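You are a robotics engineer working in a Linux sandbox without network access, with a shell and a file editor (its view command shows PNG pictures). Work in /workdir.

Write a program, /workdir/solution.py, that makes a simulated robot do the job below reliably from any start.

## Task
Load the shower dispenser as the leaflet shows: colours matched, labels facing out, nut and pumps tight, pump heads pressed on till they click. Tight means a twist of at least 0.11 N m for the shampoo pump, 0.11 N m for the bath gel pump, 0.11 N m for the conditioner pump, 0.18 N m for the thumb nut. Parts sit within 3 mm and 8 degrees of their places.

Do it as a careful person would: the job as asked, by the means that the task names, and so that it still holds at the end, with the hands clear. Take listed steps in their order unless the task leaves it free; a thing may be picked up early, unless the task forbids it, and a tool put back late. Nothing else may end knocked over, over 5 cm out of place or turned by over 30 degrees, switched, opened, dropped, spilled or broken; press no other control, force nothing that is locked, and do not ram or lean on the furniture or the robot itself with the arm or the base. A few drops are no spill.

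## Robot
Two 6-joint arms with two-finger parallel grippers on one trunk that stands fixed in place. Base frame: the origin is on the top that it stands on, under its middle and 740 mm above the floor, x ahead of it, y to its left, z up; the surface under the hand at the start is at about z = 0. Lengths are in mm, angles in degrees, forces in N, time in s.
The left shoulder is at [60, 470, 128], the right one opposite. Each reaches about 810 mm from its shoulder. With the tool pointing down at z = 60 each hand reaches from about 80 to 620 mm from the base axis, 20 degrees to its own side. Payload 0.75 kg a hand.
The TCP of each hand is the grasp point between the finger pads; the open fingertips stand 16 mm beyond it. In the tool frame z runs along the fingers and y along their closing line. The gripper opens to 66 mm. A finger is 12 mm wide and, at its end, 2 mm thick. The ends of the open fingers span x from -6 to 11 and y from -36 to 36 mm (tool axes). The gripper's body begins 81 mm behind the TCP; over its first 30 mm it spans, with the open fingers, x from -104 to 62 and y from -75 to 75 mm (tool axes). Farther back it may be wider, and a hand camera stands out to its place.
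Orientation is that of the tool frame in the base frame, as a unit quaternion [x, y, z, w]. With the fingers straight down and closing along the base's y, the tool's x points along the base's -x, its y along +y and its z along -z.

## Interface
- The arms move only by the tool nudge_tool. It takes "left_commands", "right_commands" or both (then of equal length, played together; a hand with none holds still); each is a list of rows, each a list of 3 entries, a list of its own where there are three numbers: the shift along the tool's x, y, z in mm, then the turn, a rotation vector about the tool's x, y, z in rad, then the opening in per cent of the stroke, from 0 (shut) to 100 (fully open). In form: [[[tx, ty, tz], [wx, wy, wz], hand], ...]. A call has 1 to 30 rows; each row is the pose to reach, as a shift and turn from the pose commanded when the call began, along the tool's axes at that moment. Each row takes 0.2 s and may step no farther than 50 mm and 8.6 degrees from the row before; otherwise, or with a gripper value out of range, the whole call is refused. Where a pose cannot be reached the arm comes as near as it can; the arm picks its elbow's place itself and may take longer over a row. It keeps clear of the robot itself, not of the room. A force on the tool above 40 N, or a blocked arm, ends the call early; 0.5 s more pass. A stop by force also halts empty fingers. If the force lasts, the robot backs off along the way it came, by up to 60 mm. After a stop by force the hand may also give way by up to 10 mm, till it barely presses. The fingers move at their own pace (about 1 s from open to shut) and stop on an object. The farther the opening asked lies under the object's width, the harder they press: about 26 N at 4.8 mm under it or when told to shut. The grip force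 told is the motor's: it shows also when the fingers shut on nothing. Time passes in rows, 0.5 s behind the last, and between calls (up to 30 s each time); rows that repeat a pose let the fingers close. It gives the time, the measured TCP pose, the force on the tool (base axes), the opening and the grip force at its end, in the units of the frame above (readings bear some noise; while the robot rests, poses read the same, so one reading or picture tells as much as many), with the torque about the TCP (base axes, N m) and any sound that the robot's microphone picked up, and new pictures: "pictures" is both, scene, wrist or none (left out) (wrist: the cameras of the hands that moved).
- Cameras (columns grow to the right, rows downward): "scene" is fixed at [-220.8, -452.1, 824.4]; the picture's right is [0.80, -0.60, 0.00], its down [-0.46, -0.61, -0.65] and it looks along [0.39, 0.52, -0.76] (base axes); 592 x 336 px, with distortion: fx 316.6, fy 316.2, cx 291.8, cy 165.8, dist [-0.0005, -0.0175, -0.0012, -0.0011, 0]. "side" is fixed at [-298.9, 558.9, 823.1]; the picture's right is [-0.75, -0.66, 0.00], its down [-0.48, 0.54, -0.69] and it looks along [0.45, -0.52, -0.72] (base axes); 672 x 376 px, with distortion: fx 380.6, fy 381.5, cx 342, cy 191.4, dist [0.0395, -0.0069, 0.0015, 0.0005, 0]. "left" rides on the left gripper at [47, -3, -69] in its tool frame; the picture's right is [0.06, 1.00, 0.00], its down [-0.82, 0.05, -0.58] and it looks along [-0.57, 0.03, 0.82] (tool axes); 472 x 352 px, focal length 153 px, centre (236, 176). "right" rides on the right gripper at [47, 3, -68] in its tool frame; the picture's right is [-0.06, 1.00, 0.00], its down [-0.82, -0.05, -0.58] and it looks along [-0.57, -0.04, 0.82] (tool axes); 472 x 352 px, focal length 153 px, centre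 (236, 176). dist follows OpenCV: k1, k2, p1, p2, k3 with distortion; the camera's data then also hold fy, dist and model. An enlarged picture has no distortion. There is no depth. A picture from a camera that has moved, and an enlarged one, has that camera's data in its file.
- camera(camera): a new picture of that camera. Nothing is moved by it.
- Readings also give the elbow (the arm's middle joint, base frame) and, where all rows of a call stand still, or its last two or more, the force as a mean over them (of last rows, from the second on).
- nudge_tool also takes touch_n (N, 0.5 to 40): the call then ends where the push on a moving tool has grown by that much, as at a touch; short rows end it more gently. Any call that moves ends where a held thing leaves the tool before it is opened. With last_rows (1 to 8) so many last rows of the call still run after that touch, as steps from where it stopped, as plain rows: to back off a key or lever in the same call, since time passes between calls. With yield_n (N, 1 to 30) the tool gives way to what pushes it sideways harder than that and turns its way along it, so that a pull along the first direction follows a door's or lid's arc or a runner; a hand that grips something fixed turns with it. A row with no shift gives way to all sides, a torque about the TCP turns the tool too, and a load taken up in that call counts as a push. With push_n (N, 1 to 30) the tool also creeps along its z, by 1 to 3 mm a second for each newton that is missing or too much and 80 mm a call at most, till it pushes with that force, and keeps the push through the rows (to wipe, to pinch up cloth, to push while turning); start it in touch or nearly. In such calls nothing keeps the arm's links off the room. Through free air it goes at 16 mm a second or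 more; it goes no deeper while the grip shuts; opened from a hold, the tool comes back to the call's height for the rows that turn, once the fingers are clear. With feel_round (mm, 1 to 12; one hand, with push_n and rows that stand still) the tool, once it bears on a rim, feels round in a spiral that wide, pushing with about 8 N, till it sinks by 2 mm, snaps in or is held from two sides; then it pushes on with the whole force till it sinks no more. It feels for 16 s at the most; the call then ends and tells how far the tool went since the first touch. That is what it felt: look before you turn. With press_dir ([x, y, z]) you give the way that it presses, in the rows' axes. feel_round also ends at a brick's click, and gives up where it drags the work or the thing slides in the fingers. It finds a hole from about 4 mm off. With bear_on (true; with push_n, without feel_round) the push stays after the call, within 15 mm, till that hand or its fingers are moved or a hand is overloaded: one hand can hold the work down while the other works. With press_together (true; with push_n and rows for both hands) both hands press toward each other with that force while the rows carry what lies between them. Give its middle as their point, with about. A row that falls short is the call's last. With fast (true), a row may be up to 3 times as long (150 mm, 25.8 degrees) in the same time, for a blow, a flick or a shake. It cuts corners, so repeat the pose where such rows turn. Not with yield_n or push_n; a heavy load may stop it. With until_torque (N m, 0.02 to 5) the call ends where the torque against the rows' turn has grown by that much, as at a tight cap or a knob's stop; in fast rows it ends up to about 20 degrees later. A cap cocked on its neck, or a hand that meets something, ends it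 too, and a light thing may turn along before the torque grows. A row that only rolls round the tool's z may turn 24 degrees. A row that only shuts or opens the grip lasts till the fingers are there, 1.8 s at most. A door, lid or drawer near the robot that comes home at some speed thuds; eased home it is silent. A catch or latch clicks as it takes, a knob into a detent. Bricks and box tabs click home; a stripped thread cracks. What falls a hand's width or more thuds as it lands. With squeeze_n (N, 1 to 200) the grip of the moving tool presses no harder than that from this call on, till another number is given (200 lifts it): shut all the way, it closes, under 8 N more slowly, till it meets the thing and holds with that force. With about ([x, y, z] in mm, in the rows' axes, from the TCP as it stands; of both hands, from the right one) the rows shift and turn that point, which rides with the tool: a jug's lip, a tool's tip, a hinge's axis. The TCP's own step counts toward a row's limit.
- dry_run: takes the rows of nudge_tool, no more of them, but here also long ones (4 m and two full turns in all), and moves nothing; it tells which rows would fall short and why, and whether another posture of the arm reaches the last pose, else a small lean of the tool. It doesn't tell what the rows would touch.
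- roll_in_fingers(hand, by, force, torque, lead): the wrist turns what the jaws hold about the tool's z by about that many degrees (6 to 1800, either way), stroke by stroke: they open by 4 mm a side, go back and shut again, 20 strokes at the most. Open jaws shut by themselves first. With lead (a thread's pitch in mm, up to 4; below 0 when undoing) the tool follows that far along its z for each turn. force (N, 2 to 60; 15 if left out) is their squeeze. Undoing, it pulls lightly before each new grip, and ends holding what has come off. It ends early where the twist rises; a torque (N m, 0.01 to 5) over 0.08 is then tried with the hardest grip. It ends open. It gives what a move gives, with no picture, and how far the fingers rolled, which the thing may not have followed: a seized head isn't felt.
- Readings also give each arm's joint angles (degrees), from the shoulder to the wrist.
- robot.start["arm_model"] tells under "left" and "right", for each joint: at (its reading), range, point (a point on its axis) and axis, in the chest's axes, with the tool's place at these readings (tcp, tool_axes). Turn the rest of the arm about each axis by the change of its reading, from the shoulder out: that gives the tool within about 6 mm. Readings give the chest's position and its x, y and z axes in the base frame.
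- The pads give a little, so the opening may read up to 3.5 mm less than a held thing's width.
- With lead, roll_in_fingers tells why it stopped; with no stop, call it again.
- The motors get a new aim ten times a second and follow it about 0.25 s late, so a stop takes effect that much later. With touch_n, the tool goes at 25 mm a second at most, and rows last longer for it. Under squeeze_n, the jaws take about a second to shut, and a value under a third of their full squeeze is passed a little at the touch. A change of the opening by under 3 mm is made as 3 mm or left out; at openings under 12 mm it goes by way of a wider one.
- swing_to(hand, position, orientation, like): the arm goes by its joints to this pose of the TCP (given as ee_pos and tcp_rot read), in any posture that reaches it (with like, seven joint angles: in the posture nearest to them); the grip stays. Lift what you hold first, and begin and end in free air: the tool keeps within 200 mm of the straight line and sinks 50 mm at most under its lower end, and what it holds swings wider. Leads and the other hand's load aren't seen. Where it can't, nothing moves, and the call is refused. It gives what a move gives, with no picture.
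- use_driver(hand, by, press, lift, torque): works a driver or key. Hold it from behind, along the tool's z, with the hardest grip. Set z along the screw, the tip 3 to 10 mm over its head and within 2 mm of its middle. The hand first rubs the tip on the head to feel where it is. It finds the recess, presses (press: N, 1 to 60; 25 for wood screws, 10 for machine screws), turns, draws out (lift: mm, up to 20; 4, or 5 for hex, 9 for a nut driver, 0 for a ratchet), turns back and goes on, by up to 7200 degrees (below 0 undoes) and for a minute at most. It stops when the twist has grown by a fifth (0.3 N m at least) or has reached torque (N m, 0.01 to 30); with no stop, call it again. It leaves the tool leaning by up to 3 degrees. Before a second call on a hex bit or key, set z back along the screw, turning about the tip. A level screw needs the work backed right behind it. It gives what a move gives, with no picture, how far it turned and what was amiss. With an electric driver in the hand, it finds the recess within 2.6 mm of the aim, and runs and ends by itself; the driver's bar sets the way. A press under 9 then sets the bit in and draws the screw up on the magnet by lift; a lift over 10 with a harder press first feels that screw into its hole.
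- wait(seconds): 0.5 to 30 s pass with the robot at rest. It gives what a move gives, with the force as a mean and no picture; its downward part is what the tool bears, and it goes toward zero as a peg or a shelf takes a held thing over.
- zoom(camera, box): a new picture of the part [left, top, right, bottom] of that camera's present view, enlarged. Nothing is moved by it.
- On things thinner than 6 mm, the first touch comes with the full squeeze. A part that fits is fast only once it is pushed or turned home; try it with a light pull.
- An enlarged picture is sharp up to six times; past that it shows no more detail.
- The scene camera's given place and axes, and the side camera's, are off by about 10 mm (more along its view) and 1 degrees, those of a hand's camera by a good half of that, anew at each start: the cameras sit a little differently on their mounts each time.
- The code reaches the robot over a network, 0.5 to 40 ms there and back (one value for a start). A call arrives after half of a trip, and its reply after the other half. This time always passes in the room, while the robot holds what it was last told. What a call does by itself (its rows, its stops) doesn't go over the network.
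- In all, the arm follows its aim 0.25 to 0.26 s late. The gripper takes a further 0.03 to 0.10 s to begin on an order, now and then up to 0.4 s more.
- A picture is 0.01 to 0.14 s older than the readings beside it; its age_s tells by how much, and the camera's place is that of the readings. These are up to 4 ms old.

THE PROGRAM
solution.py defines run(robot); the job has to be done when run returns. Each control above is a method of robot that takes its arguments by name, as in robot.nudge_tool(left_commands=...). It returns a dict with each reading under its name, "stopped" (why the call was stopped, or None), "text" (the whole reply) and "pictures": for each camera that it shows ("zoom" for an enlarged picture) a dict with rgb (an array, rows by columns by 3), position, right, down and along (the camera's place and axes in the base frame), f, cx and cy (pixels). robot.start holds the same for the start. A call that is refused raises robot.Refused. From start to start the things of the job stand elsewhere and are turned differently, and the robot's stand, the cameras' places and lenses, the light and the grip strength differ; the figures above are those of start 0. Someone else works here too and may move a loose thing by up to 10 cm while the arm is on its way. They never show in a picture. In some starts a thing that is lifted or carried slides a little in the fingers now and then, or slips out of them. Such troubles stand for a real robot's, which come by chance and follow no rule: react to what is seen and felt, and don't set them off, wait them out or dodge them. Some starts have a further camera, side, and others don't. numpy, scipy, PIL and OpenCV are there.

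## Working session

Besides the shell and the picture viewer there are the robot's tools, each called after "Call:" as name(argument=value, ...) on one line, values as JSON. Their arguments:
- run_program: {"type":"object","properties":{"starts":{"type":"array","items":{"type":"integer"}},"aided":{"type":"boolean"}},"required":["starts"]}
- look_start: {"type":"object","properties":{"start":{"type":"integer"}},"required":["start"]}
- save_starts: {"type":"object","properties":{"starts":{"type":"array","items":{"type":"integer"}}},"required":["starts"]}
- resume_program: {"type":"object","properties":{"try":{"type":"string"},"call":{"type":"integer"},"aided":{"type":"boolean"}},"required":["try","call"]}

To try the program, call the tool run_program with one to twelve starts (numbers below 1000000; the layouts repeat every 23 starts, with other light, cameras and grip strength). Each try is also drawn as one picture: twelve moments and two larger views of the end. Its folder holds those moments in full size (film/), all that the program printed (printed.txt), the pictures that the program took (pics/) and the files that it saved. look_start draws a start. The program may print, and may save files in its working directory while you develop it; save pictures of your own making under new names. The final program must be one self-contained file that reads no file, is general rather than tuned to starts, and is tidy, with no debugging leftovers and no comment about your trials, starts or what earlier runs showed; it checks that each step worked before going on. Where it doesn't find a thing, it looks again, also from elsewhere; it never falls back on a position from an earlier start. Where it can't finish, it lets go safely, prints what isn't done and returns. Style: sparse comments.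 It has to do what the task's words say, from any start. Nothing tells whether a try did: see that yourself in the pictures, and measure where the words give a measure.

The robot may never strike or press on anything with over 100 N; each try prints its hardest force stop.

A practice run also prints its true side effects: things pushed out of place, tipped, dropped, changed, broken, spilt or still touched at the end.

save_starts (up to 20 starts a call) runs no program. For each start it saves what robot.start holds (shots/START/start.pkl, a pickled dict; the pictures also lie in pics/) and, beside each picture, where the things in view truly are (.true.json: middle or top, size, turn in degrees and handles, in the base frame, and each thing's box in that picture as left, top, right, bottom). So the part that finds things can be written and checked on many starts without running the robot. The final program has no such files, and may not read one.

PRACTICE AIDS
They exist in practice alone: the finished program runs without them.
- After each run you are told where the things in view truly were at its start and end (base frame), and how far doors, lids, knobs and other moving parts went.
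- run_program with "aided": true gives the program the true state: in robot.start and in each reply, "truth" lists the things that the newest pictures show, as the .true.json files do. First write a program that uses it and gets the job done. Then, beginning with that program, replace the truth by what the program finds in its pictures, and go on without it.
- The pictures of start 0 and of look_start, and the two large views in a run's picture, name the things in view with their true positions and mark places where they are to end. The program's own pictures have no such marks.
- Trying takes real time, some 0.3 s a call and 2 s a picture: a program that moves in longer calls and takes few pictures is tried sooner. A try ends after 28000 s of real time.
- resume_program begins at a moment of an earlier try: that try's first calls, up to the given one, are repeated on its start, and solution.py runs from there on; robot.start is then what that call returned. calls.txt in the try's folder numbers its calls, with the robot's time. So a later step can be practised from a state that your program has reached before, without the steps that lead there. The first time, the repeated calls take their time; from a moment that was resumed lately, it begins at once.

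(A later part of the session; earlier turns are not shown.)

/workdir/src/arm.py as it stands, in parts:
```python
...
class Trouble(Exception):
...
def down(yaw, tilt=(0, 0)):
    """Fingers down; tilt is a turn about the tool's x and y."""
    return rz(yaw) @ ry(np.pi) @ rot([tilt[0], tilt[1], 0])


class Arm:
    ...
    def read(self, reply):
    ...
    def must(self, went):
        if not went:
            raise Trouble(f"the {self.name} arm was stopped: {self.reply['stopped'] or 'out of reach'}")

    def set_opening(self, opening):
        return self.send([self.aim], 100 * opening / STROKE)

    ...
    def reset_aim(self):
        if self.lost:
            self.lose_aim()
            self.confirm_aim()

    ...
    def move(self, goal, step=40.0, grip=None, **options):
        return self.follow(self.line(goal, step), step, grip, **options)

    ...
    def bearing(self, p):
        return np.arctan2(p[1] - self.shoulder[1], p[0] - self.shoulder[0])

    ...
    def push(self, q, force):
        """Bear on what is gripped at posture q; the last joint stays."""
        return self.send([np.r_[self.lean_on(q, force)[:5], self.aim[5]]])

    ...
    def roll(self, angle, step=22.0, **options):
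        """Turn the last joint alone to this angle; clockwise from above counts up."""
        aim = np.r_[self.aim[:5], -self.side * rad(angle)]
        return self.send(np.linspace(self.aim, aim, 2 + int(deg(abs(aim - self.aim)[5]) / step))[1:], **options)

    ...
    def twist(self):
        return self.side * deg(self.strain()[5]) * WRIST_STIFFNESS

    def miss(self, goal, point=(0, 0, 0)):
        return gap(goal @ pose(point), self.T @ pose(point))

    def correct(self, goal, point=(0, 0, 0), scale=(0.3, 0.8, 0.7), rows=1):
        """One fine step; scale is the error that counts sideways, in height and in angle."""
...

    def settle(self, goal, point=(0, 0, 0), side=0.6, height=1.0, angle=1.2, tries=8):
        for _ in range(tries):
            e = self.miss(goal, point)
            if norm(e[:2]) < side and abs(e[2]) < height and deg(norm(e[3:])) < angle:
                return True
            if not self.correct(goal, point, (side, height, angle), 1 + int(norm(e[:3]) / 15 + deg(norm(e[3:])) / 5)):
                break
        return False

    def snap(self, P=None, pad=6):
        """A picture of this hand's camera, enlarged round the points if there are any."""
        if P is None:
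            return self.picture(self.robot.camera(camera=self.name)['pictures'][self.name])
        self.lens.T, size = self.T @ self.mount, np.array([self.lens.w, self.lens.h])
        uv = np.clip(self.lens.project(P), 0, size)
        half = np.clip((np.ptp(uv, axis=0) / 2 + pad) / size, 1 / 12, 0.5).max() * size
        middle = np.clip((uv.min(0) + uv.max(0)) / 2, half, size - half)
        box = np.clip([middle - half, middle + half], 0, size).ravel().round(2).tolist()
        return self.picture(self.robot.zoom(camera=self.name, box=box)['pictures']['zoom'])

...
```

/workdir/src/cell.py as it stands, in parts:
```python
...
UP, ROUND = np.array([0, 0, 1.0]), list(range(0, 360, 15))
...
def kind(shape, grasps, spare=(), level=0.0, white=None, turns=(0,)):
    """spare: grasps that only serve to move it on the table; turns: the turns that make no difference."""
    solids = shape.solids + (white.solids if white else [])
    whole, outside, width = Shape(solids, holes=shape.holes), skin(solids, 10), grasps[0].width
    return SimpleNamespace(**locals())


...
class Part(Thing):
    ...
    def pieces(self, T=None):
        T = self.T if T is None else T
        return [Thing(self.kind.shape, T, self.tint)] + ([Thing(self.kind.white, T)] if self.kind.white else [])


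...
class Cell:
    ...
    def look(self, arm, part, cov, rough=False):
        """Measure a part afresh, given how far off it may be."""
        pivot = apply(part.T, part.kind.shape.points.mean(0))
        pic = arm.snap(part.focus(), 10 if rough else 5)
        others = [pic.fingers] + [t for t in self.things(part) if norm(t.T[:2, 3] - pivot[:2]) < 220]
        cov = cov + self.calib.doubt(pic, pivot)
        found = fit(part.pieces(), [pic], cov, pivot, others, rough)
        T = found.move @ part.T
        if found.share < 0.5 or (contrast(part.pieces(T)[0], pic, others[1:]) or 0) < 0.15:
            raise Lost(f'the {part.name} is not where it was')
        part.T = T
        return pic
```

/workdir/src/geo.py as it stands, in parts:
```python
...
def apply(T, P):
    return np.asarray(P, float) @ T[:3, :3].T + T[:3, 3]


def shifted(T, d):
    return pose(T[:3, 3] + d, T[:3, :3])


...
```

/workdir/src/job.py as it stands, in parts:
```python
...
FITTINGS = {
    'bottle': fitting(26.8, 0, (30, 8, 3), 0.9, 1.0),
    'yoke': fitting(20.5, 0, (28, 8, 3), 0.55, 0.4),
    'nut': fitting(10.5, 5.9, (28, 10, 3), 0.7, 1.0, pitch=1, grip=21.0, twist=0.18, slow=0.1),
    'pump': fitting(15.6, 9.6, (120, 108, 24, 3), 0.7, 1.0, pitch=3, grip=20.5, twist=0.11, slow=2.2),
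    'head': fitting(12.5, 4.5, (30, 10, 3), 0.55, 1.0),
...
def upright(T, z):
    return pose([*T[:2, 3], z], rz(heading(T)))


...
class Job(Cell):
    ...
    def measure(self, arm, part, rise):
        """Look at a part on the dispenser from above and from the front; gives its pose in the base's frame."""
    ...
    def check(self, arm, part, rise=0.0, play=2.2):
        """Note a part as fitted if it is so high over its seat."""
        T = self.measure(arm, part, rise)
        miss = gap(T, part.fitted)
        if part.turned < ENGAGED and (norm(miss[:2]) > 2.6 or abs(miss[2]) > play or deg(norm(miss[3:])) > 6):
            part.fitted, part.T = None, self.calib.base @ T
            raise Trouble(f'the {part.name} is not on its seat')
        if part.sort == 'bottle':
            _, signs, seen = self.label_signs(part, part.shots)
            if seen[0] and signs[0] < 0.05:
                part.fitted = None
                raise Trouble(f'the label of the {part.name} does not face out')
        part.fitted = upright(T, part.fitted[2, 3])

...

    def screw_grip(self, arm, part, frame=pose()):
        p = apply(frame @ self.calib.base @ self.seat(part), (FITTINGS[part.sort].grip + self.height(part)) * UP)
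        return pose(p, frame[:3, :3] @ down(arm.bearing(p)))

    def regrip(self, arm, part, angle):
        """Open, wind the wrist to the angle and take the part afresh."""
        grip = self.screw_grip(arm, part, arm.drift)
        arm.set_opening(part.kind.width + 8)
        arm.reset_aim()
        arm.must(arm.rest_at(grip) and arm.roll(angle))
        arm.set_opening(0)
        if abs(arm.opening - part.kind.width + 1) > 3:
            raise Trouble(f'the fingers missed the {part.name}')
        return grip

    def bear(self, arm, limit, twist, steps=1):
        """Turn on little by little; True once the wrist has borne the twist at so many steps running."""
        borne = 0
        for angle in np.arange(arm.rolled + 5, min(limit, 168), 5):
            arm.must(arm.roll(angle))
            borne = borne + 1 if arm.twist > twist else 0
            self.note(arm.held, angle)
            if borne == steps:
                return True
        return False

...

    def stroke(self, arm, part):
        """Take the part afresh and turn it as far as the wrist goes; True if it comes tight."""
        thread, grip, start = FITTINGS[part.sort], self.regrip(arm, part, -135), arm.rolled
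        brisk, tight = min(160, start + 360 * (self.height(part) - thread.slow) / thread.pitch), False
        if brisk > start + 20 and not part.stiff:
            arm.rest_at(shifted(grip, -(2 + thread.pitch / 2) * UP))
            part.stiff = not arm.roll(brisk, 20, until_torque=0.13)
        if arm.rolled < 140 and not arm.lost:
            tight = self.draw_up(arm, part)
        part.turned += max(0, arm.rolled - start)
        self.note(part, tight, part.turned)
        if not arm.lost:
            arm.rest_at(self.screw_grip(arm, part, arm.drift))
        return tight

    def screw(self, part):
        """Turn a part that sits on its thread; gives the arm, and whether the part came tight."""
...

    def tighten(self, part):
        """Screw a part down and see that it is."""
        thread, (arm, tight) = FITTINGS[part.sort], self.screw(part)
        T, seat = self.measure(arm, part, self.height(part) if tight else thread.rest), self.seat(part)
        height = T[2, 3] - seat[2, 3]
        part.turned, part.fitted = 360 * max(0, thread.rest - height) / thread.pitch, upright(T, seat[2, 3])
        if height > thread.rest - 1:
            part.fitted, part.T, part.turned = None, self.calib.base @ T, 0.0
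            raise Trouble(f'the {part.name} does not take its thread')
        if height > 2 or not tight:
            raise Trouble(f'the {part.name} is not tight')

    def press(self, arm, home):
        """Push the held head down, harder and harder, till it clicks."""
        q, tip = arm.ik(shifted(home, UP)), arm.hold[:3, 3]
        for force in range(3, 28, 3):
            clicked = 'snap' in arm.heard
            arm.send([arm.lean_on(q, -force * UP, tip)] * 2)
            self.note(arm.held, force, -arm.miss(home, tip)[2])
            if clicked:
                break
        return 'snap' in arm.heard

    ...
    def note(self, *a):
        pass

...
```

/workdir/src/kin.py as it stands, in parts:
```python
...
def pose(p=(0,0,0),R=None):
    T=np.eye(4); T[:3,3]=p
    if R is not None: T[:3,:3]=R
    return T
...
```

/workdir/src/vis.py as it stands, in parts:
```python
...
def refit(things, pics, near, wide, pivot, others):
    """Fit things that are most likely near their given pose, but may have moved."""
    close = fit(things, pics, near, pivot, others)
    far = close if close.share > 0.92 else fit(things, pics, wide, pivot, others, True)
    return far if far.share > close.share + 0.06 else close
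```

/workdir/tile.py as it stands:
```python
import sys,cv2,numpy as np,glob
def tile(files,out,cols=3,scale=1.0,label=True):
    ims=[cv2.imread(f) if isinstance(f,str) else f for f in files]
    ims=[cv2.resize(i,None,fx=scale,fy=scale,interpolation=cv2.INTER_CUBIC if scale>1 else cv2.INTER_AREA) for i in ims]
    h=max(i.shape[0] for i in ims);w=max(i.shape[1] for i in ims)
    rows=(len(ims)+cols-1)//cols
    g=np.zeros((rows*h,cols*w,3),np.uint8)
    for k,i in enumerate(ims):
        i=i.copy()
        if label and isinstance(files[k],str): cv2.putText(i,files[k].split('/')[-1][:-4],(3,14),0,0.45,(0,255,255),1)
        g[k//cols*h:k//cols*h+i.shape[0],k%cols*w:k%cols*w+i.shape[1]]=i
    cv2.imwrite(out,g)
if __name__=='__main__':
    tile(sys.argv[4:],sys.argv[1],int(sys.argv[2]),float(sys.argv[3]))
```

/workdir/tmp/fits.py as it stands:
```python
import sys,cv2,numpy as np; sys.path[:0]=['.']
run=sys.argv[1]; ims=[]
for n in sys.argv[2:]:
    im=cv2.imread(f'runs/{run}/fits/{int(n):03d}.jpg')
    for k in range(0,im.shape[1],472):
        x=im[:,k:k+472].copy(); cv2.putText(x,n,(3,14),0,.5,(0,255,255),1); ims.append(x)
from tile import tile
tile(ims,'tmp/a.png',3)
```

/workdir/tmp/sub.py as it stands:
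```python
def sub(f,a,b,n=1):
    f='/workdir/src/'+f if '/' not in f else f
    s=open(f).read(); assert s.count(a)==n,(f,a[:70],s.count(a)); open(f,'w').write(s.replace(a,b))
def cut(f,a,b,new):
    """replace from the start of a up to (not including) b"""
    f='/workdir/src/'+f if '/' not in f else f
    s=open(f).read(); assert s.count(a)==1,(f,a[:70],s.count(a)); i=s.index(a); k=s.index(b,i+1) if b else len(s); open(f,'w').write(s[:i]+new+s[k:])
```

```bash
cd /workdir && for f in 017_start4 018_start4 022_start0 022_start1 029_start9 036_start1 042_start10 042_start3; do echo "== $f"; n=$(grep -n 'held thing left' runs/$f/log.txt | head -1 | cut -d: -f1); head -$n runs/$f/log.txt | grep -E '> take|set_opening' | tail -2 | sed 's/   */ /g' | cut -c1-150;  sed -n "${n}p" runs/$f/log.txt | sed 's/   */ /g'| cut -c1-130; tail -n +$n runs/$f/log.txt | grep -E '> recover|== done|< spot|Trouble' | head -5 | sed 's/   */ /g' | cut -c1-170; done; cat runs/030_start1/printed.txt; ls runs | wc -l
```

```text
== 017_start4
 342 264.1 < set_opening 34.0 -> 33.6 0N
 347 273.1 < set_opening 34.0 -> 33.6 0N
 350 280.4 ! nudge_tool stopped in row 7 (right hand): the held thing left the tool; the commanded pose is now the measured one ['
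== 018_start4
 404 542.4 < set_opening 38.0 -> 38.4 0N
 410 552.5 < set_opening 38.0 -> 38.1 0N
 414 560.0 ! nudge_tool stopped in row 9 (right hand): the held thing left the tool; the commanded pose is now the measured one ['
== 022_start0
 658 550.3 < set_opening 0.0 -> 29.8 26N
 806 631.1 < set_opening 0.0 -> 29.8 26N
 812 640.5 ! nudge_tool stopped in row 9 (right hand): the held thing left the tool; the commanded pose is now the ['heard: thud']
 raise Trouble(f'the {part.name} does not go in')
arm.Trouble: the shampoo pump does not go in
 raise Trouble(f"the {self.name} arm was stopped: {self.reply['stopped'] or 'out of reach'}")
arm.Trouble: the right arm was stopped: stopped in row 9 (right hand): the held thing left the tool; the commanded pose is now the measured one
== 022_start1
 688 538.6 < set_opening 0.0 -> 30.1 31N
 901 660.0 < set_opening 0.0 -> 29.9 31N
 909 670.9 ! nudge_tool stopped in row 9 (right hand): the held thing left the tool; the commanded pose is now the []
 raise Trouble(f'the {part.name} does not go in')
arm.Trouble: the shampoo pump does not go in
 raise Trouble(f"the {self.name} arm was stopped: {self.reply['stopped'] or 'out of reach'}")
arm.Trouble: the right arm was stopped: stopped in row 9 (right hand): the held thing left the tool; the commanded pose is now the measured one
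== 029_start9
 308 227.9 > take right nut T([ 0. 1. 18.3] y-90 l170)
 323 244.0 < set_opening 0.0 -> 25.4 28N
 326 247.4 ! nudge_tool stopped in row 5 (right hand): the held thing left the tool; the commanded pose is now the []
 326 247.4 > recover nut the right arm was stopped: stopped in row 5 (right hand): the held thing left the tool; th
 361 261.4 > recover nut the nut is not where it was
 366 267.9 > recover nut there is no free way
 371 272.6 > recover nut there is no free way
 376 277.2 > recover nut there is no free way
== 036_start1
 554 514.0 < set_opening 39.0 -> 38.9 0N
 558 517.5 < set_opening 0.0 -> 29.9 31N
 572 528.6 ! nudge_tool stopped in row 1 (right hand): the held thing left the tool; the commanded pose is now the []
 572 528.6 > recover shampoo pump the right arm was stopped: stopped in row 1 (right hand): the held thing left the tool; th
 618 571.5 > recover shampoo pump the shampoo pump is not tight
 759 688.4 > recover shampoo pump the shampoo pump is not tight
 874 784.9 == done shampoo pump
1018 926.1 == done bath gel pump
== 042_start10
 325 229.3 > take left nut {T([-2.3 -0.6 18. ] y15 l180), 26.4, 8, T([0. 0. 0.] y0 l0)}
 338 239.4 < set_opening 0.0 -> 25.4 29N
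 342 243.7 ! nudge_tool stopped in row 9 (left hand): the held thing left the tool; the commanded pose is now the ['heard: thud']
 342 243.7 > recover nut the left arm was stopped: stopped in row 9 (left hand): the held thing left the tool; the 
 360 266.9 > recover nut the nut is not where it was
 374 281.5 < spot nut T([185.2 -16.1 0.6] y-29 l0)
 385 296.9 > recover nut the nut is not where it was
 399 312.2 < spot nut T([185.2 -15.9 0.7] y-85 l0)
== 042_start3
1290 1045.7 > take right conditioner pump {T([-0. -6.9 16.7] y90 l147), 31, 9, T([0. 0. 0.] y0 l0)}
1301 1060.9 < set_opening 0.0 -> 29.6 33N
1302 1063.2 ! nudge_tool stopped in row 7 (right hand): the held thing left the tool; the commanded pose is now the []
1302 1063.2 > recover conditioner pump the right arm was stopped: stopped in row 7 (right hand): the held thing left the tool; th
1310 1073.1 > recover conditioner pump the conditioner pump is not where it was
1324 1081.5 < spot conditioner pump T([290.6 -53. 113. ] y-138 l0)
1328 1086.5 > recover conditioner pump the conditioner pump is not where it was
1342 1098.0 < spot conditioner pump None
the shampoo pump is not tight; trying again
the right arm was stopped: stopped in row 1 (right hand): the held thing left the tool; the commanded pose is now the measured one; trying again
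no hand can bring the bath gel head to its place; trying again
no hand can bring the bath gel head to its place; trying again
no hand can bring the bath gel head to its place; trying again
no hand can bring the bath gel head to its place; trying again
no hand can bring the bath gel head to its place; trying again
no hand can bring the bath gel head to its place; trying again
no hand can bring the bath gel head to its place; trying again
no hand can bring the bath gel head to its place; trying again
the bath gel head could not be fitted
Not done: bath gel head, conditioner head
82
```

```bash
cd /workdir && grep -n -B12 -A3 'recover.*not where' runs/042_start7/log.txt | sed 's/ F \[[^]]*\]//; s/   */ /g' | cut -c1-200; grep -n -B14 -A5 'force on the tool' runs/042_start7/log.txt | sed 's/ sd \[.*//; s/   */ /g' | cut -c1-200
```

```text
665- 755 614.6 > load bath gel pump
666- 755 614.6 > bring bath gel pump
667- 755 614.6 > inspect bath gel pump
668- 758 618.9 < go right T([ 255. -221.2 265.6] y-128 l180) q[52. -8. 92. -0. 96. -0.]
669- 759 618.9 fit#224 look orange R 0.98 n352 [-0.9 -0.9 -2.2 | -0.0 0.2 9.9] sd [0.0 0.0 0.3 | 0.2 0.2 1.3]
670- 760 618.9 fit#225 look orange 0.98 n354 [0.0 0.0 -0.2 | 0.0 0.0 -0.0] sd [0.0 0.0 0.3 | 0.2 0.2 1.1]
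671- 762 618.9 < plan_to_seat {9.3, right, {T([ 2.3 0.6 19.5] y-165 l180), 31, 9, T([0. 0. 0.] y0 l0)}, T([166. -47.8 118.4] y60 l0)}
672- 762 618.9 > take right bath gel pump {T([ 2.3 0.6 19.5] y-165 l180), 31, 9, T([0. 0. 0.] y0 l0)}
673- 765 623.1 < go right T([ 228.3 -253.2 171.2] y-132 l180) q[ 52. -15. 117. -0. 78. 4.]
674- 766 623.1 fit#226 look orange 0.71 n474 [0.3 0.9 0.9 | 0.1 -0.0 0.9] sd [0.0 0.0 0.1 | 0.1 0.1 1.0]
675- 767 623.9 < settle True [0.3 0.6 0.6 | 0.2 -0.2 -0.0]
676- 768 623.9 fit#227 look orange 0.41 n441 [-1.0 -1.3 1.3 | 0.7 -0.8 0.0] sd [0.1 0.1 0.2 | 0.2 0.2 1.1]
677: 768 623.9 > recover bath gel pump the bath gel pump is not where it was
678- 769 624.7 < set_opening 46.6 -> 46.6 0N
679- 770 626.1 > load bath gel pump
680- 770 626.1 > bring bath gel pump
--
1143-1268 1025.7 > load shampoo head
1144-1268 1025.7 > bring shampoo head
1145-1268 1025.7 > inspect shampoo head
1146-1271 1029.7 < go right T([ 54. -142.8 138. ] y-89 l180) q[ 91. -3. 111. -0. 72. -0.]
1147-1272 1029.7 fit#329 look green R 1.00 n300 [0.9 1.2 -1.2 | -0.1 -0.1 -0.7] sd [0.0 0.0 0.3 | 0.3 0.2 0.1]
1148-1273 1029.7 fit#330 look green 0.99 n302 [0.0 0.0 -0.1 | 0.0 -0.1 -0.0] sd [0.0 0.0 0.2 | 0.3 0.2 0.1]
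1149-1275 1029.7 < plan_to_seat {1.2, right, {T([-2.1 1.2 24. ] y-30 l180), 25.2, 7, T([0. 0. 0.] y0 l0)}, T([164.5 12. 141.6] y0 l0)}
1150-1275 1029.7 > take right shampoo head {T([-2.1 1.2 24. ] y-30 l180), 25.2, 7, T([0. 0. 0.] y0 l0)}
1151-1278 1033.4 < go right T([ 52.4 -183.2 63.9] y-35 l180) q[ 92. -4. 128. -0. 56. -53.]
1152-1279 1033.4 fit#331 look green 0.81 n339 [-0.9 0.6 0.4 | -0.1 -0.1 -0.1] sd [0.1 0.0 0.2 | 0.2 0.2 0.1]
1153-1280 1034.2 < settle True [-0.7 1.1 0.9 | 0.4 0.1 -0.3]
1154-1281 1034.2 fit#332 look green 0.48 n349 [-2.2 1.1 -4.9 | -0.2 0.3 0.3] sd [0.1 0.0 0.2 | 0.3 0.2 0.1]
1155:1281 1034.2 > recover shampoo head the shampoo head is not where it was
1156-1282 1035.0 < set_opening 40.9 -> 40.9 0N
1157-1283 1036.3 > load shampoo head
1158-1283 1036.3 > bring shampoo head
271- 298 219.3 > inspect yoke
272- 302 228.4 < go left T([-60.6 146.4 192.9] y44 l180) q[111. -3. 100. -0. 83. -26.]
273- 303 228.4 fit#116 look black R 0.82 n357 [-3.8 -2.9 0.6 | -0.7 -12.8 0.0]
274- 304 228.4 fit#117 look black 0.83 n377 [-0.1 -0.0 0.2 | -0.0 -0.7 0.0]
275- 306 228.4 < plan_to_seat {4.6, left, {T([-0. 28.6 16. ] y90 l180), 40, 14, T([0. 0. 0.] y0 l0)}, T([165.5 -47.9 113.5] y1 l0)}
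276- 306 228.4 > take left yoke {T([-0. 28.6 16. ] y90 l180), 40, 14, T([0. 0. 0.] y0 l0)}
277- 309 231.9 < go left T([-26.5 213.2 60.7] y86 l166) q[118. -3. 129. -14. 61. 31.]
278- 310 231.9 fit#118 look black 0.74 n341 [1.3 -2.1 -0.6 | 0.1 1.5 0.3]
279- 312 233.4 < settle True [0.4 -0.0 -0.9 | 0.4 -0.3 0.2]
280- 313 233.4 fit#119 look black 0.73 n340 [-0.1 -0.4 -0.1 | -0.1 0.2 0.0]
281- 317 236.5 < settle False [-0.9 -1.5 0.9 | -0.2 0.2 0.7]
282- 318 236.5 fit#120 look black 0.65 n338 [-0.1 -0.1 -0.5 | 0.1 0.0 -0.0]
283- 326 242.3 < settle False [-0.8 -1.7 0.4 | -0.1 0.4 0.9]
284- 327 243.2 < set_opening 46.0 -> 46.2 0N
285: 332 246.9 ! nudge_tool stopped in row 1 (left hand): the force on the tool passed its limit at 40 N (the readings ['stops so far: 1, the hardest at 40 N']
286- 332 246.9 < settle False [0.0 0.2 -4.6 | 0.2 0.4 0.7]
287- 333 248.3 < set_opening 0.0 -> 38.9 28N
288- 335 249.4 fit#121 look_in_hand black 0.93 n285 [-0.7 0.4 3.4 | 0.0 -0.2 -1.3]
289- 339 255.2 < go left T([165. -19.8 179.2] y91 l179) q[ 78. 30. 57. -1. 94. -11.]
290- 339 255.2 > line_up left (8, 3) [0. 0. 0.]
```

```bash
cd /workdir && python tmp/fits.py 042_start7 226 227 331 332 120 121
```

```text
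(no output)
```

View /workdir/tmp/a.png

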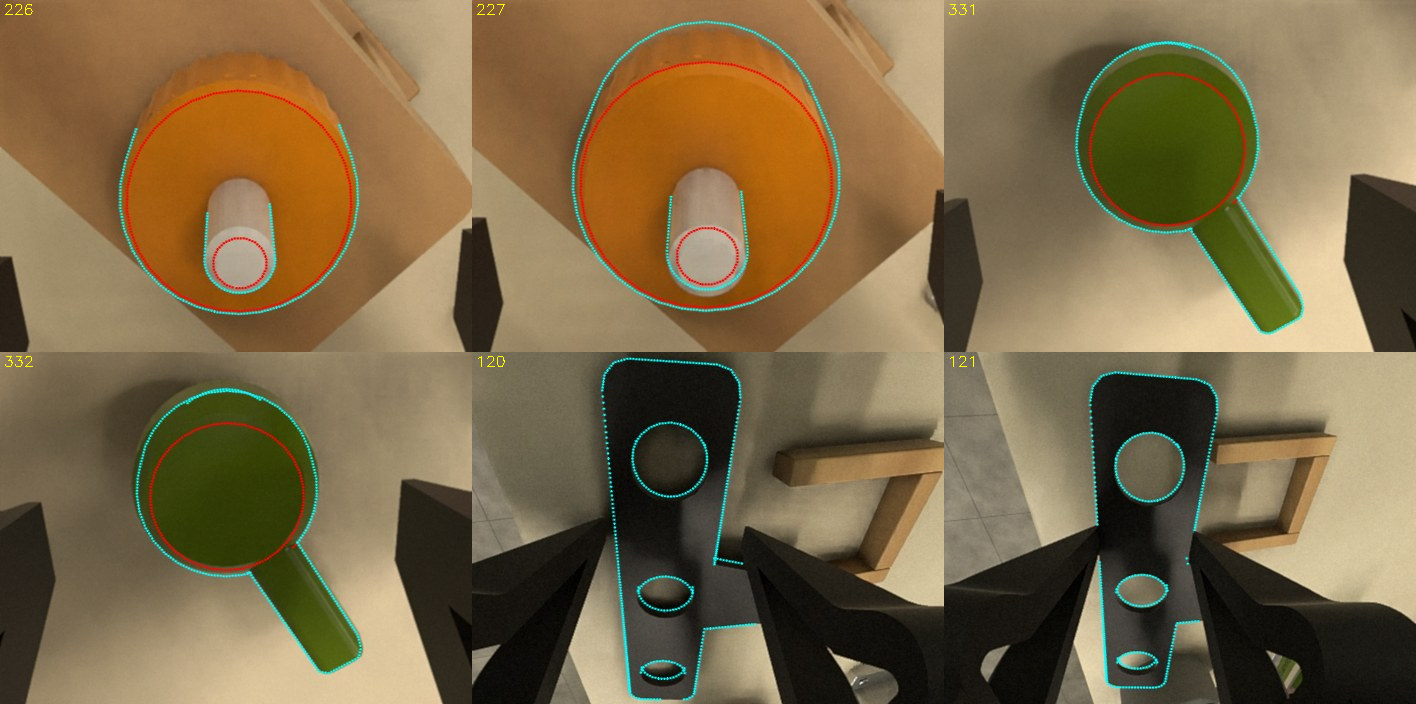

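```bash
cd /workdir && rm -rf tmp/src_bak_2050 && cp -r src tmp/src_bak_2050 && cat > tmp/e6.py <<'EOF'
exec(open('/workdir/tmp/sub.py').read())
cut('job.py','    def screw_grip(','    def regrip(','''    def screw_grip(self, arm, part, frame=pose()):
        p = apply(frame @ self.calib.base @ upright(part.fitted, self.seat(part)[2, 3]), (FITTINGS[part.sort].grip + self.height(part)) * UP)
        return pose(p, frame[:3, :3] @ down(arm.bearing(p)))

''')
sub('job.py','''        arm.set_opening(part.kind.width + 8)
        arm.reset_aim()''','''        arm.set_opening(part.kind.width + 12)
        arm.reset_aim()''')
cut('job.py','    def bear(','    def stroke(','''    def bear(self, arm, limit, twist):
        """Turn on little by little, up to the limit; True once the wrist bears the twist."""
        for angle in np.arange(arm.rolled + 5, min(limit, 170), 5):
            arm.must(arm.roll(angle))
            self.note(arm.held, angle)
            if arm.twist > twist:
                return True
        return False

    def draw_up(self, arm, part):
        """Turn a part that is near its seat; True if it comes tight.

        A thread can bind short of the seat, and runs on when eased and borne on from another side. So it must
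        stall from three sides, and gets its last twist at the farthest of the stalls."""
        firm, q, farthest, stalls = max(0.21, FITTINGS[part.sort].twist + 0.06), arm.q, -np.inf, 0
        for k in range(12):
            arm.must(arm.push(q, rz(2.1 * k) @ [0, -8, -1]))
            if not self.bear(arm, 158, firm):
                break
            stalls, farthest = 1 if arm.rolled > farthest + 12 else stalls + 1, max(farthest, arm.rolled)
            self.note(part, k, arm.rolled)
            if stalls > 2 and arm.rolled > farthest - 3:
                if self.bear(arm, arm.rolled + 18, firm + 0.1) or arm.twist > 0.9 * firm:
                    return True
            else:
                arm.must(arm.roll(max(-168, arm.rolled - 7)))
        return False

''')
cut('job.py','    def tighten(','    def press(','''    def tighten(self, part):
        """Screw a part down and see that it is."""
        thread, seat = FITTINGS[part.sort], self.seat(part)
        for allowed in 1.2, 1.6, 2.0:
            arm, tight = self.screw(part)
            T = self.measure(arm, part, self.height(part) if tight else thread.rest)
            height = T[2, 3] - seat[2, 3]
            part.turned, part.fitted = 360 * max(0, thread.rest - height) / thread.pitch, upright(T, seat[2, 3])
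            if height > thread.rest - 1:
                part.fitted, part.T, part.turned = None, self.calib.base @ T, 0.0
                raise Trouble(f'the {part.name} does not take its thread')
            if tight and height < allowed:
                return
        raise Trouble(f'the {part.name} is not tight')

''')
sub('job.py','norm(miss[:2]) > 2.6','norm(miss[:2]) > 5')
sub('job.py','''        arm.set_opening(part.kind.width + 8)
        arm.must(arm.move(shifted(arm.T, 45 * UP), 15))''','''        arm.set_opening(part.kind.width + 12)
        arm.must(arm.move(shifted(arm.T, 45 * UP), 15))''')
sub('cell.py','''        found = fit(part.pieces(), [pic], cov, pivot, others, rough)
''','''        found = fit(part.pieces(), [pic], cov, pivot, others, True) if rough else refit(part.pieces(), [pic], cov / 4, cov, pivot, others)
''')
cut('arm.py','    def settle(','    def snap(','''    def settle(self, goal, point=(0, 0, 0), side=0.6, height=1.0, angle=1.2, tries=8):
        """Correct till the pose is reached; what bars the way down is not pushed against."""
        above = 0
        for _ in range(tries):
            if above > 2 and -self.miss(goal, point)[2] > 0.75 * above:
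                goal = shifted(goal, [0, 0, 0.5 - self.miss(goal, point)[2]])
            e = self.miss(goal, point)
            if norm(e[:2]) < side and abs(e[2]) < height and deg(norm(e[3:])) < angle:
                return True
            above = -e[2]
            if not self.correct(goal, point, (side, height, angle), 1 + int(norm(e[:3]) / 15 + deg(norm(e[3:])) / 5)):
                break
        return False

''')
EOF
python tmp/e6.py && grep -h 'note measure' runs/042*/log.txt runs/036*/log.txt | sed 's/ tq.*F \[[^]]*\]//; s/   */ /g' | awk '{print}' | cut -c1-140 | head -90
```

```text
 158 126.1 note measure 0.77 [ 1.75 -1.02 -2.02] [-0.96 0.48 -0.16] [161.0, -109.0, 71.0] [8.0, 134.0] 0.0 0
 227 170.8 note measure 0.75 [ 0.75 -0.49 -0.44] [-0.25 -0.18 0.53] [160.0, -49.0, 71.0] [8.0, 134.0] 0.0 0
 285 208.6 note measure 0.9 [ 0.8 -0.15 0.1 ] [-0.23 0.36 -0.25] [161.0, 11.0, 71.0] [8.0, 134.0] 0.0 0
 349 252.9 note measure 0.95 [0.27 0.97 0.32] [ 0.03 0.3 -0.16] [183.0, -49.0, 116.0] [113.0, 118.0] 0.0 0
 422 301.9 note measure 0.62 [ 1.79 -0.41 4.73] [ 2.14 0.1 -0.03] [212.0, -50.0, 132.0] [124.0, 139.0] 1.0 0
 541 431.5 note measure 0.7 [ 1.03 -0.57 -0.24] [ 0.67 -1.95 -0. ] [212.0, -50.0, 126.0] [118.0, 133.0] -21.0 0
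 593 468.8 note measure 0.81 [ 0.09 -0.48 10.33] [ 0.12 0.27 -0. ] [161.0, 10.0, 95.0] [26.0, 164.0] 45.0 0
 718 584.9 note measure 0.7 [0.09 0.02 0.39] [0.36 0.69 0. ] [160.0, 10.0, 85.0] [16.0, 154.0] -14.0 0
 774 625.6 note measure 0.8 [ 0.99 0.04 10.12] [ 0.25 0.33 -0. ] [161.0, -49.0, 95.0] [26.0, 164.0] 22.0 0
 893 733.1 note measure 0.84 [ 0.12 -0.42 0.87] [0.13 0.2 0. ] [160.0, -50.0, 85.0] [16.0, 154.0] -20.0 0
 947 774.1 note measure 0.73 [ 0.05 -0.37 9.89] [0.34 0.21 0. ] [161.0, -110.0, 95.0] [26.0, 164.0] 26.0 0
1070 886.3 note measure 0.76 [-0.71 0.02 0.63] [0.11 0.04 0. ] [160.0, -109.0, 85.0] [16.0, 154.0] -59.0 0
1131 933.1 note measure 0.59 [-0.1 -0.04 -0.16] [-0.09 1.18 0.38]
1274 1023.0 note measure 0.57 [-0.36 -0.14 0.6 ] [-0.02 0.69 -0.04]
1330 1068.8 note measure 0.55 [ 0.01 -0. -0.3 ] [-0.09 0.41 -0.07]
 148 110.9 note measure 0.84 [0.08 0.6 0.08] [-0.21 0.02 0.08] [140.0, 9.0, 71.0] [8.0, 134.0] 180.0 0
 213 150.3 note measure 0.85 [ 0.67 -0.72 0.36] [-0.25 -0.11 0.24] [140.0, -50.0, 71.0] [8.0, 134.0] 180.0 0
 263 182.1 note measure 0.94 [ 1.02 0.3 -0.03] [-0.16 0.12 -0.07] [139.0, -111.0, 71.0] [8.0, 134.0] 180.0 0
 315 219.2 note measure 0.91 [-0.77 -0.3 -0.12] [0.03 0.48 0.04] [119.0, -50.0, 116.0] [113.0, 118.0] 180.0 0
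 181 145.3 note measure 0.8 [ 0.76 -1.5 -0.7 ] [-1.03 -0.23 -0.84] [160.0, -110.0, 71.0] [8.0, 134.0] 0.0 0
 254 190.0 note measure 0.84 [-0.31 0.44 0.56] [-0.04 0.01 0.11] [159.0, -49.0, 71.0] [8.0, 134.0] 0.0 0
 304 222.0 note measure 0.93 [-0.05 0.49 0.42] [-0.11 0.01 -0.15] [160.0, 11.0, 71.0] [8.0, 134.0] 0.0 0
 393 280.2 note measure 0.96 [-0.02 1.49 0.29] [-0.01 0.23 -0.27] [182.0, -48.0, 116.0] [113.0, 118.0] 0.0 0
 448 319.1 note measure 0.75 [0.26 0.02 6.01] [ 0.91 -0.18 -0.01] [212.0, -50.0, 132.0] [124.0, 139.0] -16.0 0
 573 453.9 note measure 0.78 [ 0.23 -0.05 0.03] [ 0.65 -0.37 0. ] [212.0, -50.0, 126.0] [118.0, 133.0] -35.0 0
 635 496.2 note measure 0.88 [ 0.55 -0.03 9.94] [0.28 0.11 0. ] [160.0, 10.0, 95.0] [26.0, 164.0] 34.0 0
 755 604.6 note measure 0.77 [1.78 1.2 0.05] [0.06 0.73 0. ] [161.0, 11.0, 85.0] [16.0, 154.0] -33.0 0
 838 664.2 note measure 0.88 [ 0.21 0.23 10.2 ] [-0.05 0.03 0. ] [160.0, -49.0, 95.0] [26.0, 164.0] 34.0 0
 960 779.5 note measure 0.91 [1.52 1.21 0.55] [-0.4 -0.11 0. ] [161.0, -49.0, 85.0] [16.0, 154.0] -38.0 0
1021 824.9 note measure 0.71 [0.31 2.9 9.94] [ 0.37 -0.38 0. ] [160.0, -110.0, 95.0] [26.0, 164.0] 28.0 0
1095 891.9 note measure 0.63 [0.31 3.4 9.99] [-0.65 -0.22 0.01] [161.0, -110.0, 95.0] [26.0, 164.0] 253.0 0
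1183 965.2 note measure 0.69 [0.85 3.39 9.08] [ 0.12 -0.26 0. ] [160.0, -111.0, 95.0] [26.0, 164.0] 68.0 0
1281 1038.3 note measure 0.66 [0.88 3.24 9.26] [ 0.11 -0.23 0. ] [161.0, -111.0, 95.0] [26.0, 164.0] 59.0 0
 147 114.6 note measure 0.85 [ 0.65 -0.44 0.87] [-0.64 -0.12 -0.49] [160.0, -110.0, 71.0] [8.0, 134.0] -1.0 0
 199 148.3 note measure 0.87 [ 0.06 -0.01 0.13] [-0.19 -0.27 0.04] [159.0, -49.0, 71.0] [8.0, 134.0] 0.0 0
 269 196.0 note measure 0.9 [0.02 0.26 0.17] [-0.2 -0.12 0.02] [159.0, 11.0, 71.0] [8.0, 134.0] 0.0 0
 329 239.7 note measure 0.98 [-0.06 0.38 0.08] [0.26 0.41 0.24] [182.0, -49.0, 116.0] [113.0, 118.0] 0.0 0
 388 288.1 note measure 0.68 [ 0.49 -1.08 5.91] [-0.04 0.14 -0. ] [212.0, -50.0, 132.0] [124.0, 139.0] 44.0 0
 509 423.2 note measure 0.65 [ 0.69 -0.61 -0.23] [ 1.14 -0.09 -0. ] [212.0, -50.0, 126.0] [118.0, 133.0] 7.0 0
 560 460.2 note measure 0.82 [-0.16 -0.13 10.23] [ 0.26 0.3 -0. ] [159.0, 11.0, 95.0] [26.0, 164.0] 48.0 0
 681 570.7 note measure 0.81 [1.25 0.74 0.33] [-0.1 0.43 -0. ] [160.0, 11.0, 85.0] [16.0, 154.0] -19.0 0
 750 621.0 note measure 0.83 [-0.04 -0.83 10.17] [0.23 0.09 0. ] [159.0, -50.0, 95.0] [26.0, 164.0] 18.0 0
 874 734.0 note measure 0.88 [1.15 0.68 0.61] [-0.02 0.22 0. ] [161.0, -49.0, 85.0] [16.0, 154.0] -47.0 0
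 926 772.4 note measure 0.69 [-0.37 -0.41 9.68] [ 0.42 -0.12 -0. ] [160.0, -110.0, 95.0] [26.0, 164.0] 34.0 0
1119 942.0 note measure 0.52 [0.04 0.3 0.46] [-0.2 0.91 0. ] [160.0, -110.0, 85.0] [16.0, 154.0] -3.0 0
1183 989.1 note measure 0.48 [-0.55 -0.35 0.89] [ 0.19 0.37 -0.32]
1293 1057.9 note measure 0.62 [-0.21 -0.04 0.14] [ 0.45 0.19 -0.21]
1353 1106.7 note measure 0.47 [-0.76 0.55 0.7 ] [ 0.49 -0.35 -0.75]
 149 118.9 note measure 0.9 [ 0.85 -0.03 0.66] [-0.3 -0.29 -0.38] [160.0, -10.0, 71.0] [8.0, 134.0] -1.0 0
 210 159.9 note measure 0.88 [1.05 0.22 0.26] [-0.06 -0.12 -0.3 ] [161.0, 51.0, 71.0] [8.0, 134.0] 0.0 0
 263 195.6 note measure 0.93 [1.27 0.05 0.07] [-0.26 -0.04 -0.13] [161.0, 111.0, 71.0] [8.0, 134.0] 0.0 0
 316 233.5 note measure 0.99 [ 0.7 -0.3 0.1] [ 0.18 0.99 -0.01] [183.0, 50.0, 116.0] [113.0, 118.0] 0.0 0
 374 282.0 note measure 0.62 [ 1.11 -0.36 5.03] [ 0.03 0.47 -0. ] [212.0, 50.0, 132.0] [124.0, 139.0] 28.0 0
 503 425.8 note measure 0.56 [ 1.47 -0.7 -1.25] [-1.26 -0.63 0.01] [212.0, 50.0, 126.0] [118.0, 133.0] 7.0 0
 562 468.6 note measure 0.81 [-0.31 -0.39 10.4 ] [-0.59 0.19 -0. ] [161.0, 111.0, 95.0] [26.0, 164.0] 22.0 0
 722 615.8 note measure 0.87 [-0.12 -0.33 0.65] [0.1 0.42 0. ] [160.0, 110.0, 85.0] [16.0, 154.0] -24.0 0
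 785 665.4 note measure 0.85 [ 0.08 -0.21 10.47] [-0.09 0.21 0. ] [161.0, 51.0, 95.0] [26.0, 164.0] 1.0 0
1077 915.9 note measure 0.77 [-0.25 -1.76 2.09] [ 0.22 -0.46 0.01] [161.0, 50.0, 85.0] [16.0, 154.0] -80.0 0
1086 922.3 note measure 0.85 [ 0.92 -1.66 0.59] [ 0.16 0.01 -0. ] [161.0, 50.0, 85.0] [16.0, 154.0] -80.0 0
1150 974.3 note measure 0.89 [-0.56 -1.07 1.05] [ 0.07 -0.07 -0. ] [160.0, 50.0, 85.0] [16.0, 154.0] -43.0 0
1212 1023.2 note measure 0.76 [ 0.46 -1.08 9.56] [ 0.27 0.21 -0. ] [161.0, -11.0, 95.0] [26.0, 164.0] 14.0 0
1335 1139.1 note measure 0.89 [0.54 1.22 0.39] [-0.4 0.27 0. ] [161.0, -9.0, 85.0] [16.0, 154.0] -57.0 0
1445 1219.7 note measure 0.68 [-0.16 0.15 0.58] [-0.1 1.31 0.14]
1529 1281.9 note measure 0.68 [ 0.03 0.01 -0.28] [0.26 0.59 0.2 ]
1581 1327.2 note measure 0.61 [-0.32 -0.01 -0.26] [-0.38 0.58 -0.12]
 160 132.7 note measure 0.92 [ 1.15 -0.99 0.22] [-0.31 -0.41 0.08] [160.0, -110.0, 71.0] [8.0, 134.0] 0.0 0
 243 182.9 note measure 0.86 [ 1.2 -0.55 0.4 ] [-0.02 -0.07 -0.18] [161.0, -50.0, 71.0] [8.0, 134.0] 0.0 0
 298 219.3 note measure 0.93 [ 0.71 -0.66 -0.12] [-0.12 0.1 0.01] [160.0, 10.0, 71.0] [8.0, 134.0] 0.0 0
 377 279.7 note measure 0.98 [ 0.81 -0.7 0.06] [0.2 0.76 0.15] [183.0, -51.0, 116.0] [113.0, 118.0] 0.0 0
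 438 321.3 note measure 0.64 [ 1.53 -0.13 5.17] [ 1.65 -1.83 0. ] [212.0, -50.0, 132.0] [124.0, 139.0] 8.0 0
 573 465.6 note measure 0.64 [ 0.45 -0.07 0.28] [ 0.64 -0.43 -0. ] [212.0, -50.0, 126.0] [118.0, 133.0] -33.0 0
 631 504.7 note measure 0.75 [-0.09 0.28 10.25] [ 0.17 0.22 -0. ] [160.0, 10.0, 95.0] [26.0, 164.0] 42.0 0
 755 614.6 note measure 0.68 [-0.33 0.11 0.53] [ 0.18 0.26 -0. ] [160.0, 10.0, 85.0] [16.0, 154.0] -3.0 0
 855 679.3 note measure 0.73 [-0.28 0.55 10.32] [ 0.03 0.07 -0. ] [160.0, -50.0, 95.0] [26.0, 164.0] 0.0 0
1085 872.9 note measure 0.81 [-0.49 -0.17 1.55] [-0.03 0.49 -0. ] [160.0, -50.0, 86.0] [17.0, 155.0] 40.0 0
1140 912.0 note measure 0.7 [ 0.62 0.1 10.15] [ 0.36 0.61 -0. ] [161.0, -111.0, 95.0] [26.0, 164.0] 25.0 0
1268 1025.7 note measure 0.76 [-0.4 -0.49 0.31] [-0.08 0.72 -0. ] [159.0, -111.0, 85.0] [16.0, 154.0] -60.0 0
1349 1083.7 note measure 0.65 [ 0.14 -0.01 -0.61] [-0.4 0.56 0.5 ]
1404 1124.6 note measure 0.55 [1. 0.22 0.7 ] [ 0.32 -0.68 -0.22]
1459 1164.7 note measure 0.55 [-0.09 -0.06 -0.03] [0.11 0.26 0.06]
 124 122.2 note measure 0.8 [ 1.68 -0.65 -0.88] [-0.53 -0.1 -0.11] [161.0, -110.0, 71.0] [8.0, 134.0] 0.0 0
 174 156.9 note measure 0.84 [0.26 0.03 0.03] [-0.09 -0.11 0. ] [160.0, -49.0, 71.0] [8.0, 134.0] 0.0 0
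 233 197.0 note measure 0.92 [0.87 0.3 0. ] [-0.12 0.14 -0.01] [160.0, 11.0, 71.0] [8.0, 134.0] 0.0 0
 287 237.1 note measure 0.96 [0.6 0.76 0.03] [0.03 0.47 0.06] [183.0, -49.0, 116.0] [113.0, 118.0] 0.0 0
 336 274.4 note measure 0.67 [ 0.94 -0.24 5.72] [ 0.69 -0.86 -0. ] [212.0, -50.0, 132.0] [124.0, 139.0] 1.0 0
 421 386.6 note measure 0.67 [ 0.68 -0.27 -0.08] [ 0.09 -0.08 -0. ] [212.0, -50.0, 126.0] [118.0, 133.0] -19.0 0
 477 428.4 note measure 0.8 [ 0.23 -0.13 10.18] [ 0.15 0.39 -0. ] [161.0, 10.0, 95.0] [26.0, 164.0] 48.0 0
 581 538.1 note measure 0.81 [-1.44 0.36 1.89] [ 0.06 0.32 -0. ] [159.0, 11.0, 86.0] [17.0, 155.0] 139.0 0
 618 571.5 note measure 0.81 [-0.59 -0.13 1.84] [ 0.24 0.47 -0. ] [160.0, 10.0, 86.0] [17.0, 155.0] 135.0 0
 626 576.2 note measure 0.82 [-0.41 -0.14 1.66] [0.08 0.25 0. ] [160.0, 10.0, 86.0] [17.0, 155.0] 135.0 0
```

```bash
cd /workdir && grep -B4 'note measure 0.4[78]' runs/042_start4/log.txt | cut -c1-150; python tmp/fits.py 042_start4 $(grep -B1 'note measure 0.4[78]' runs/042_start4/log.txt | grep -o 'fit#[0-9]*' | cut -c5-)
```

```text
1183 989.1         fit#323 view None  0.71 n1723 [-0.1 -0.4 -0.2 | -0.2 -0.4 0.4] sd [0.1 0.1 0.2 | 0.1 0.1 0.1]
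1183 989.1         fit#324 view None R 0.71 n1722 [-0.1 -0.4 -0.1 | -0.2 -0.4 0.4] sd [0.1 0.1 0.2 | 0.1 0.1 0.1]
1183 989.1         fit#325 measure green  0.48 n560 [-0.5 -0.3 0.9 | 0.2 0.4 -0.3] sd [0.1 0.1 0.1 | 0.5 0.3 0.1]
1183 989.1         fit#326 measure green R 0.49 n559 [-0.6 -0.4 0.9 | 0.1 0.5 -0.3] sd [0.1 0.2 0.1 | 0.5 0.3 0.1]
1183 989.1         note measure 0.48 [-0.55 -0.35  0.89] [ 0.19  0.37 -0.32] tq 0.16 tw 0.01 F [-0.1, 3.2, -3.6]
--
1353 1106.7         fit#388 view None  0.77 n1651 [1.0 -1.1 -0.3 | -0.1 -0.0 0.4] sd [0.1 0.1 0.2 | 0.1 0.1 0.1]
1353 1106.7         fit#389 view None R 0.78 n1645 [1.0 -1.1 -0.3 | -0.1 0.0 0.4] sd [0.1 0.1 0.2 | 0.1 0.1 0.1]
1353 1106.7         fit#390 measure pink  0.47 n581 [-0.8 0.6 0.7 | 0.5 -0.4 -0.8] sd [0.1 0.2 0.1 | 0.5 0.3 0.2]
1353 1106.7         fit#391 measure pink R 0.46 n579 [-0.8 0.5 0.7 | 0.4 -0.4 -0.7] sd [0.1 0.2 0.1 | 0.6 0.3 0.2]
1353 1106.7         note measure 0.47 [-0.76  0.55  0.7 ] [ 0.49 -0.35 -0.75] tq 0.02 tw -0.03 F [-0.4, 7.9, 1.6]
```

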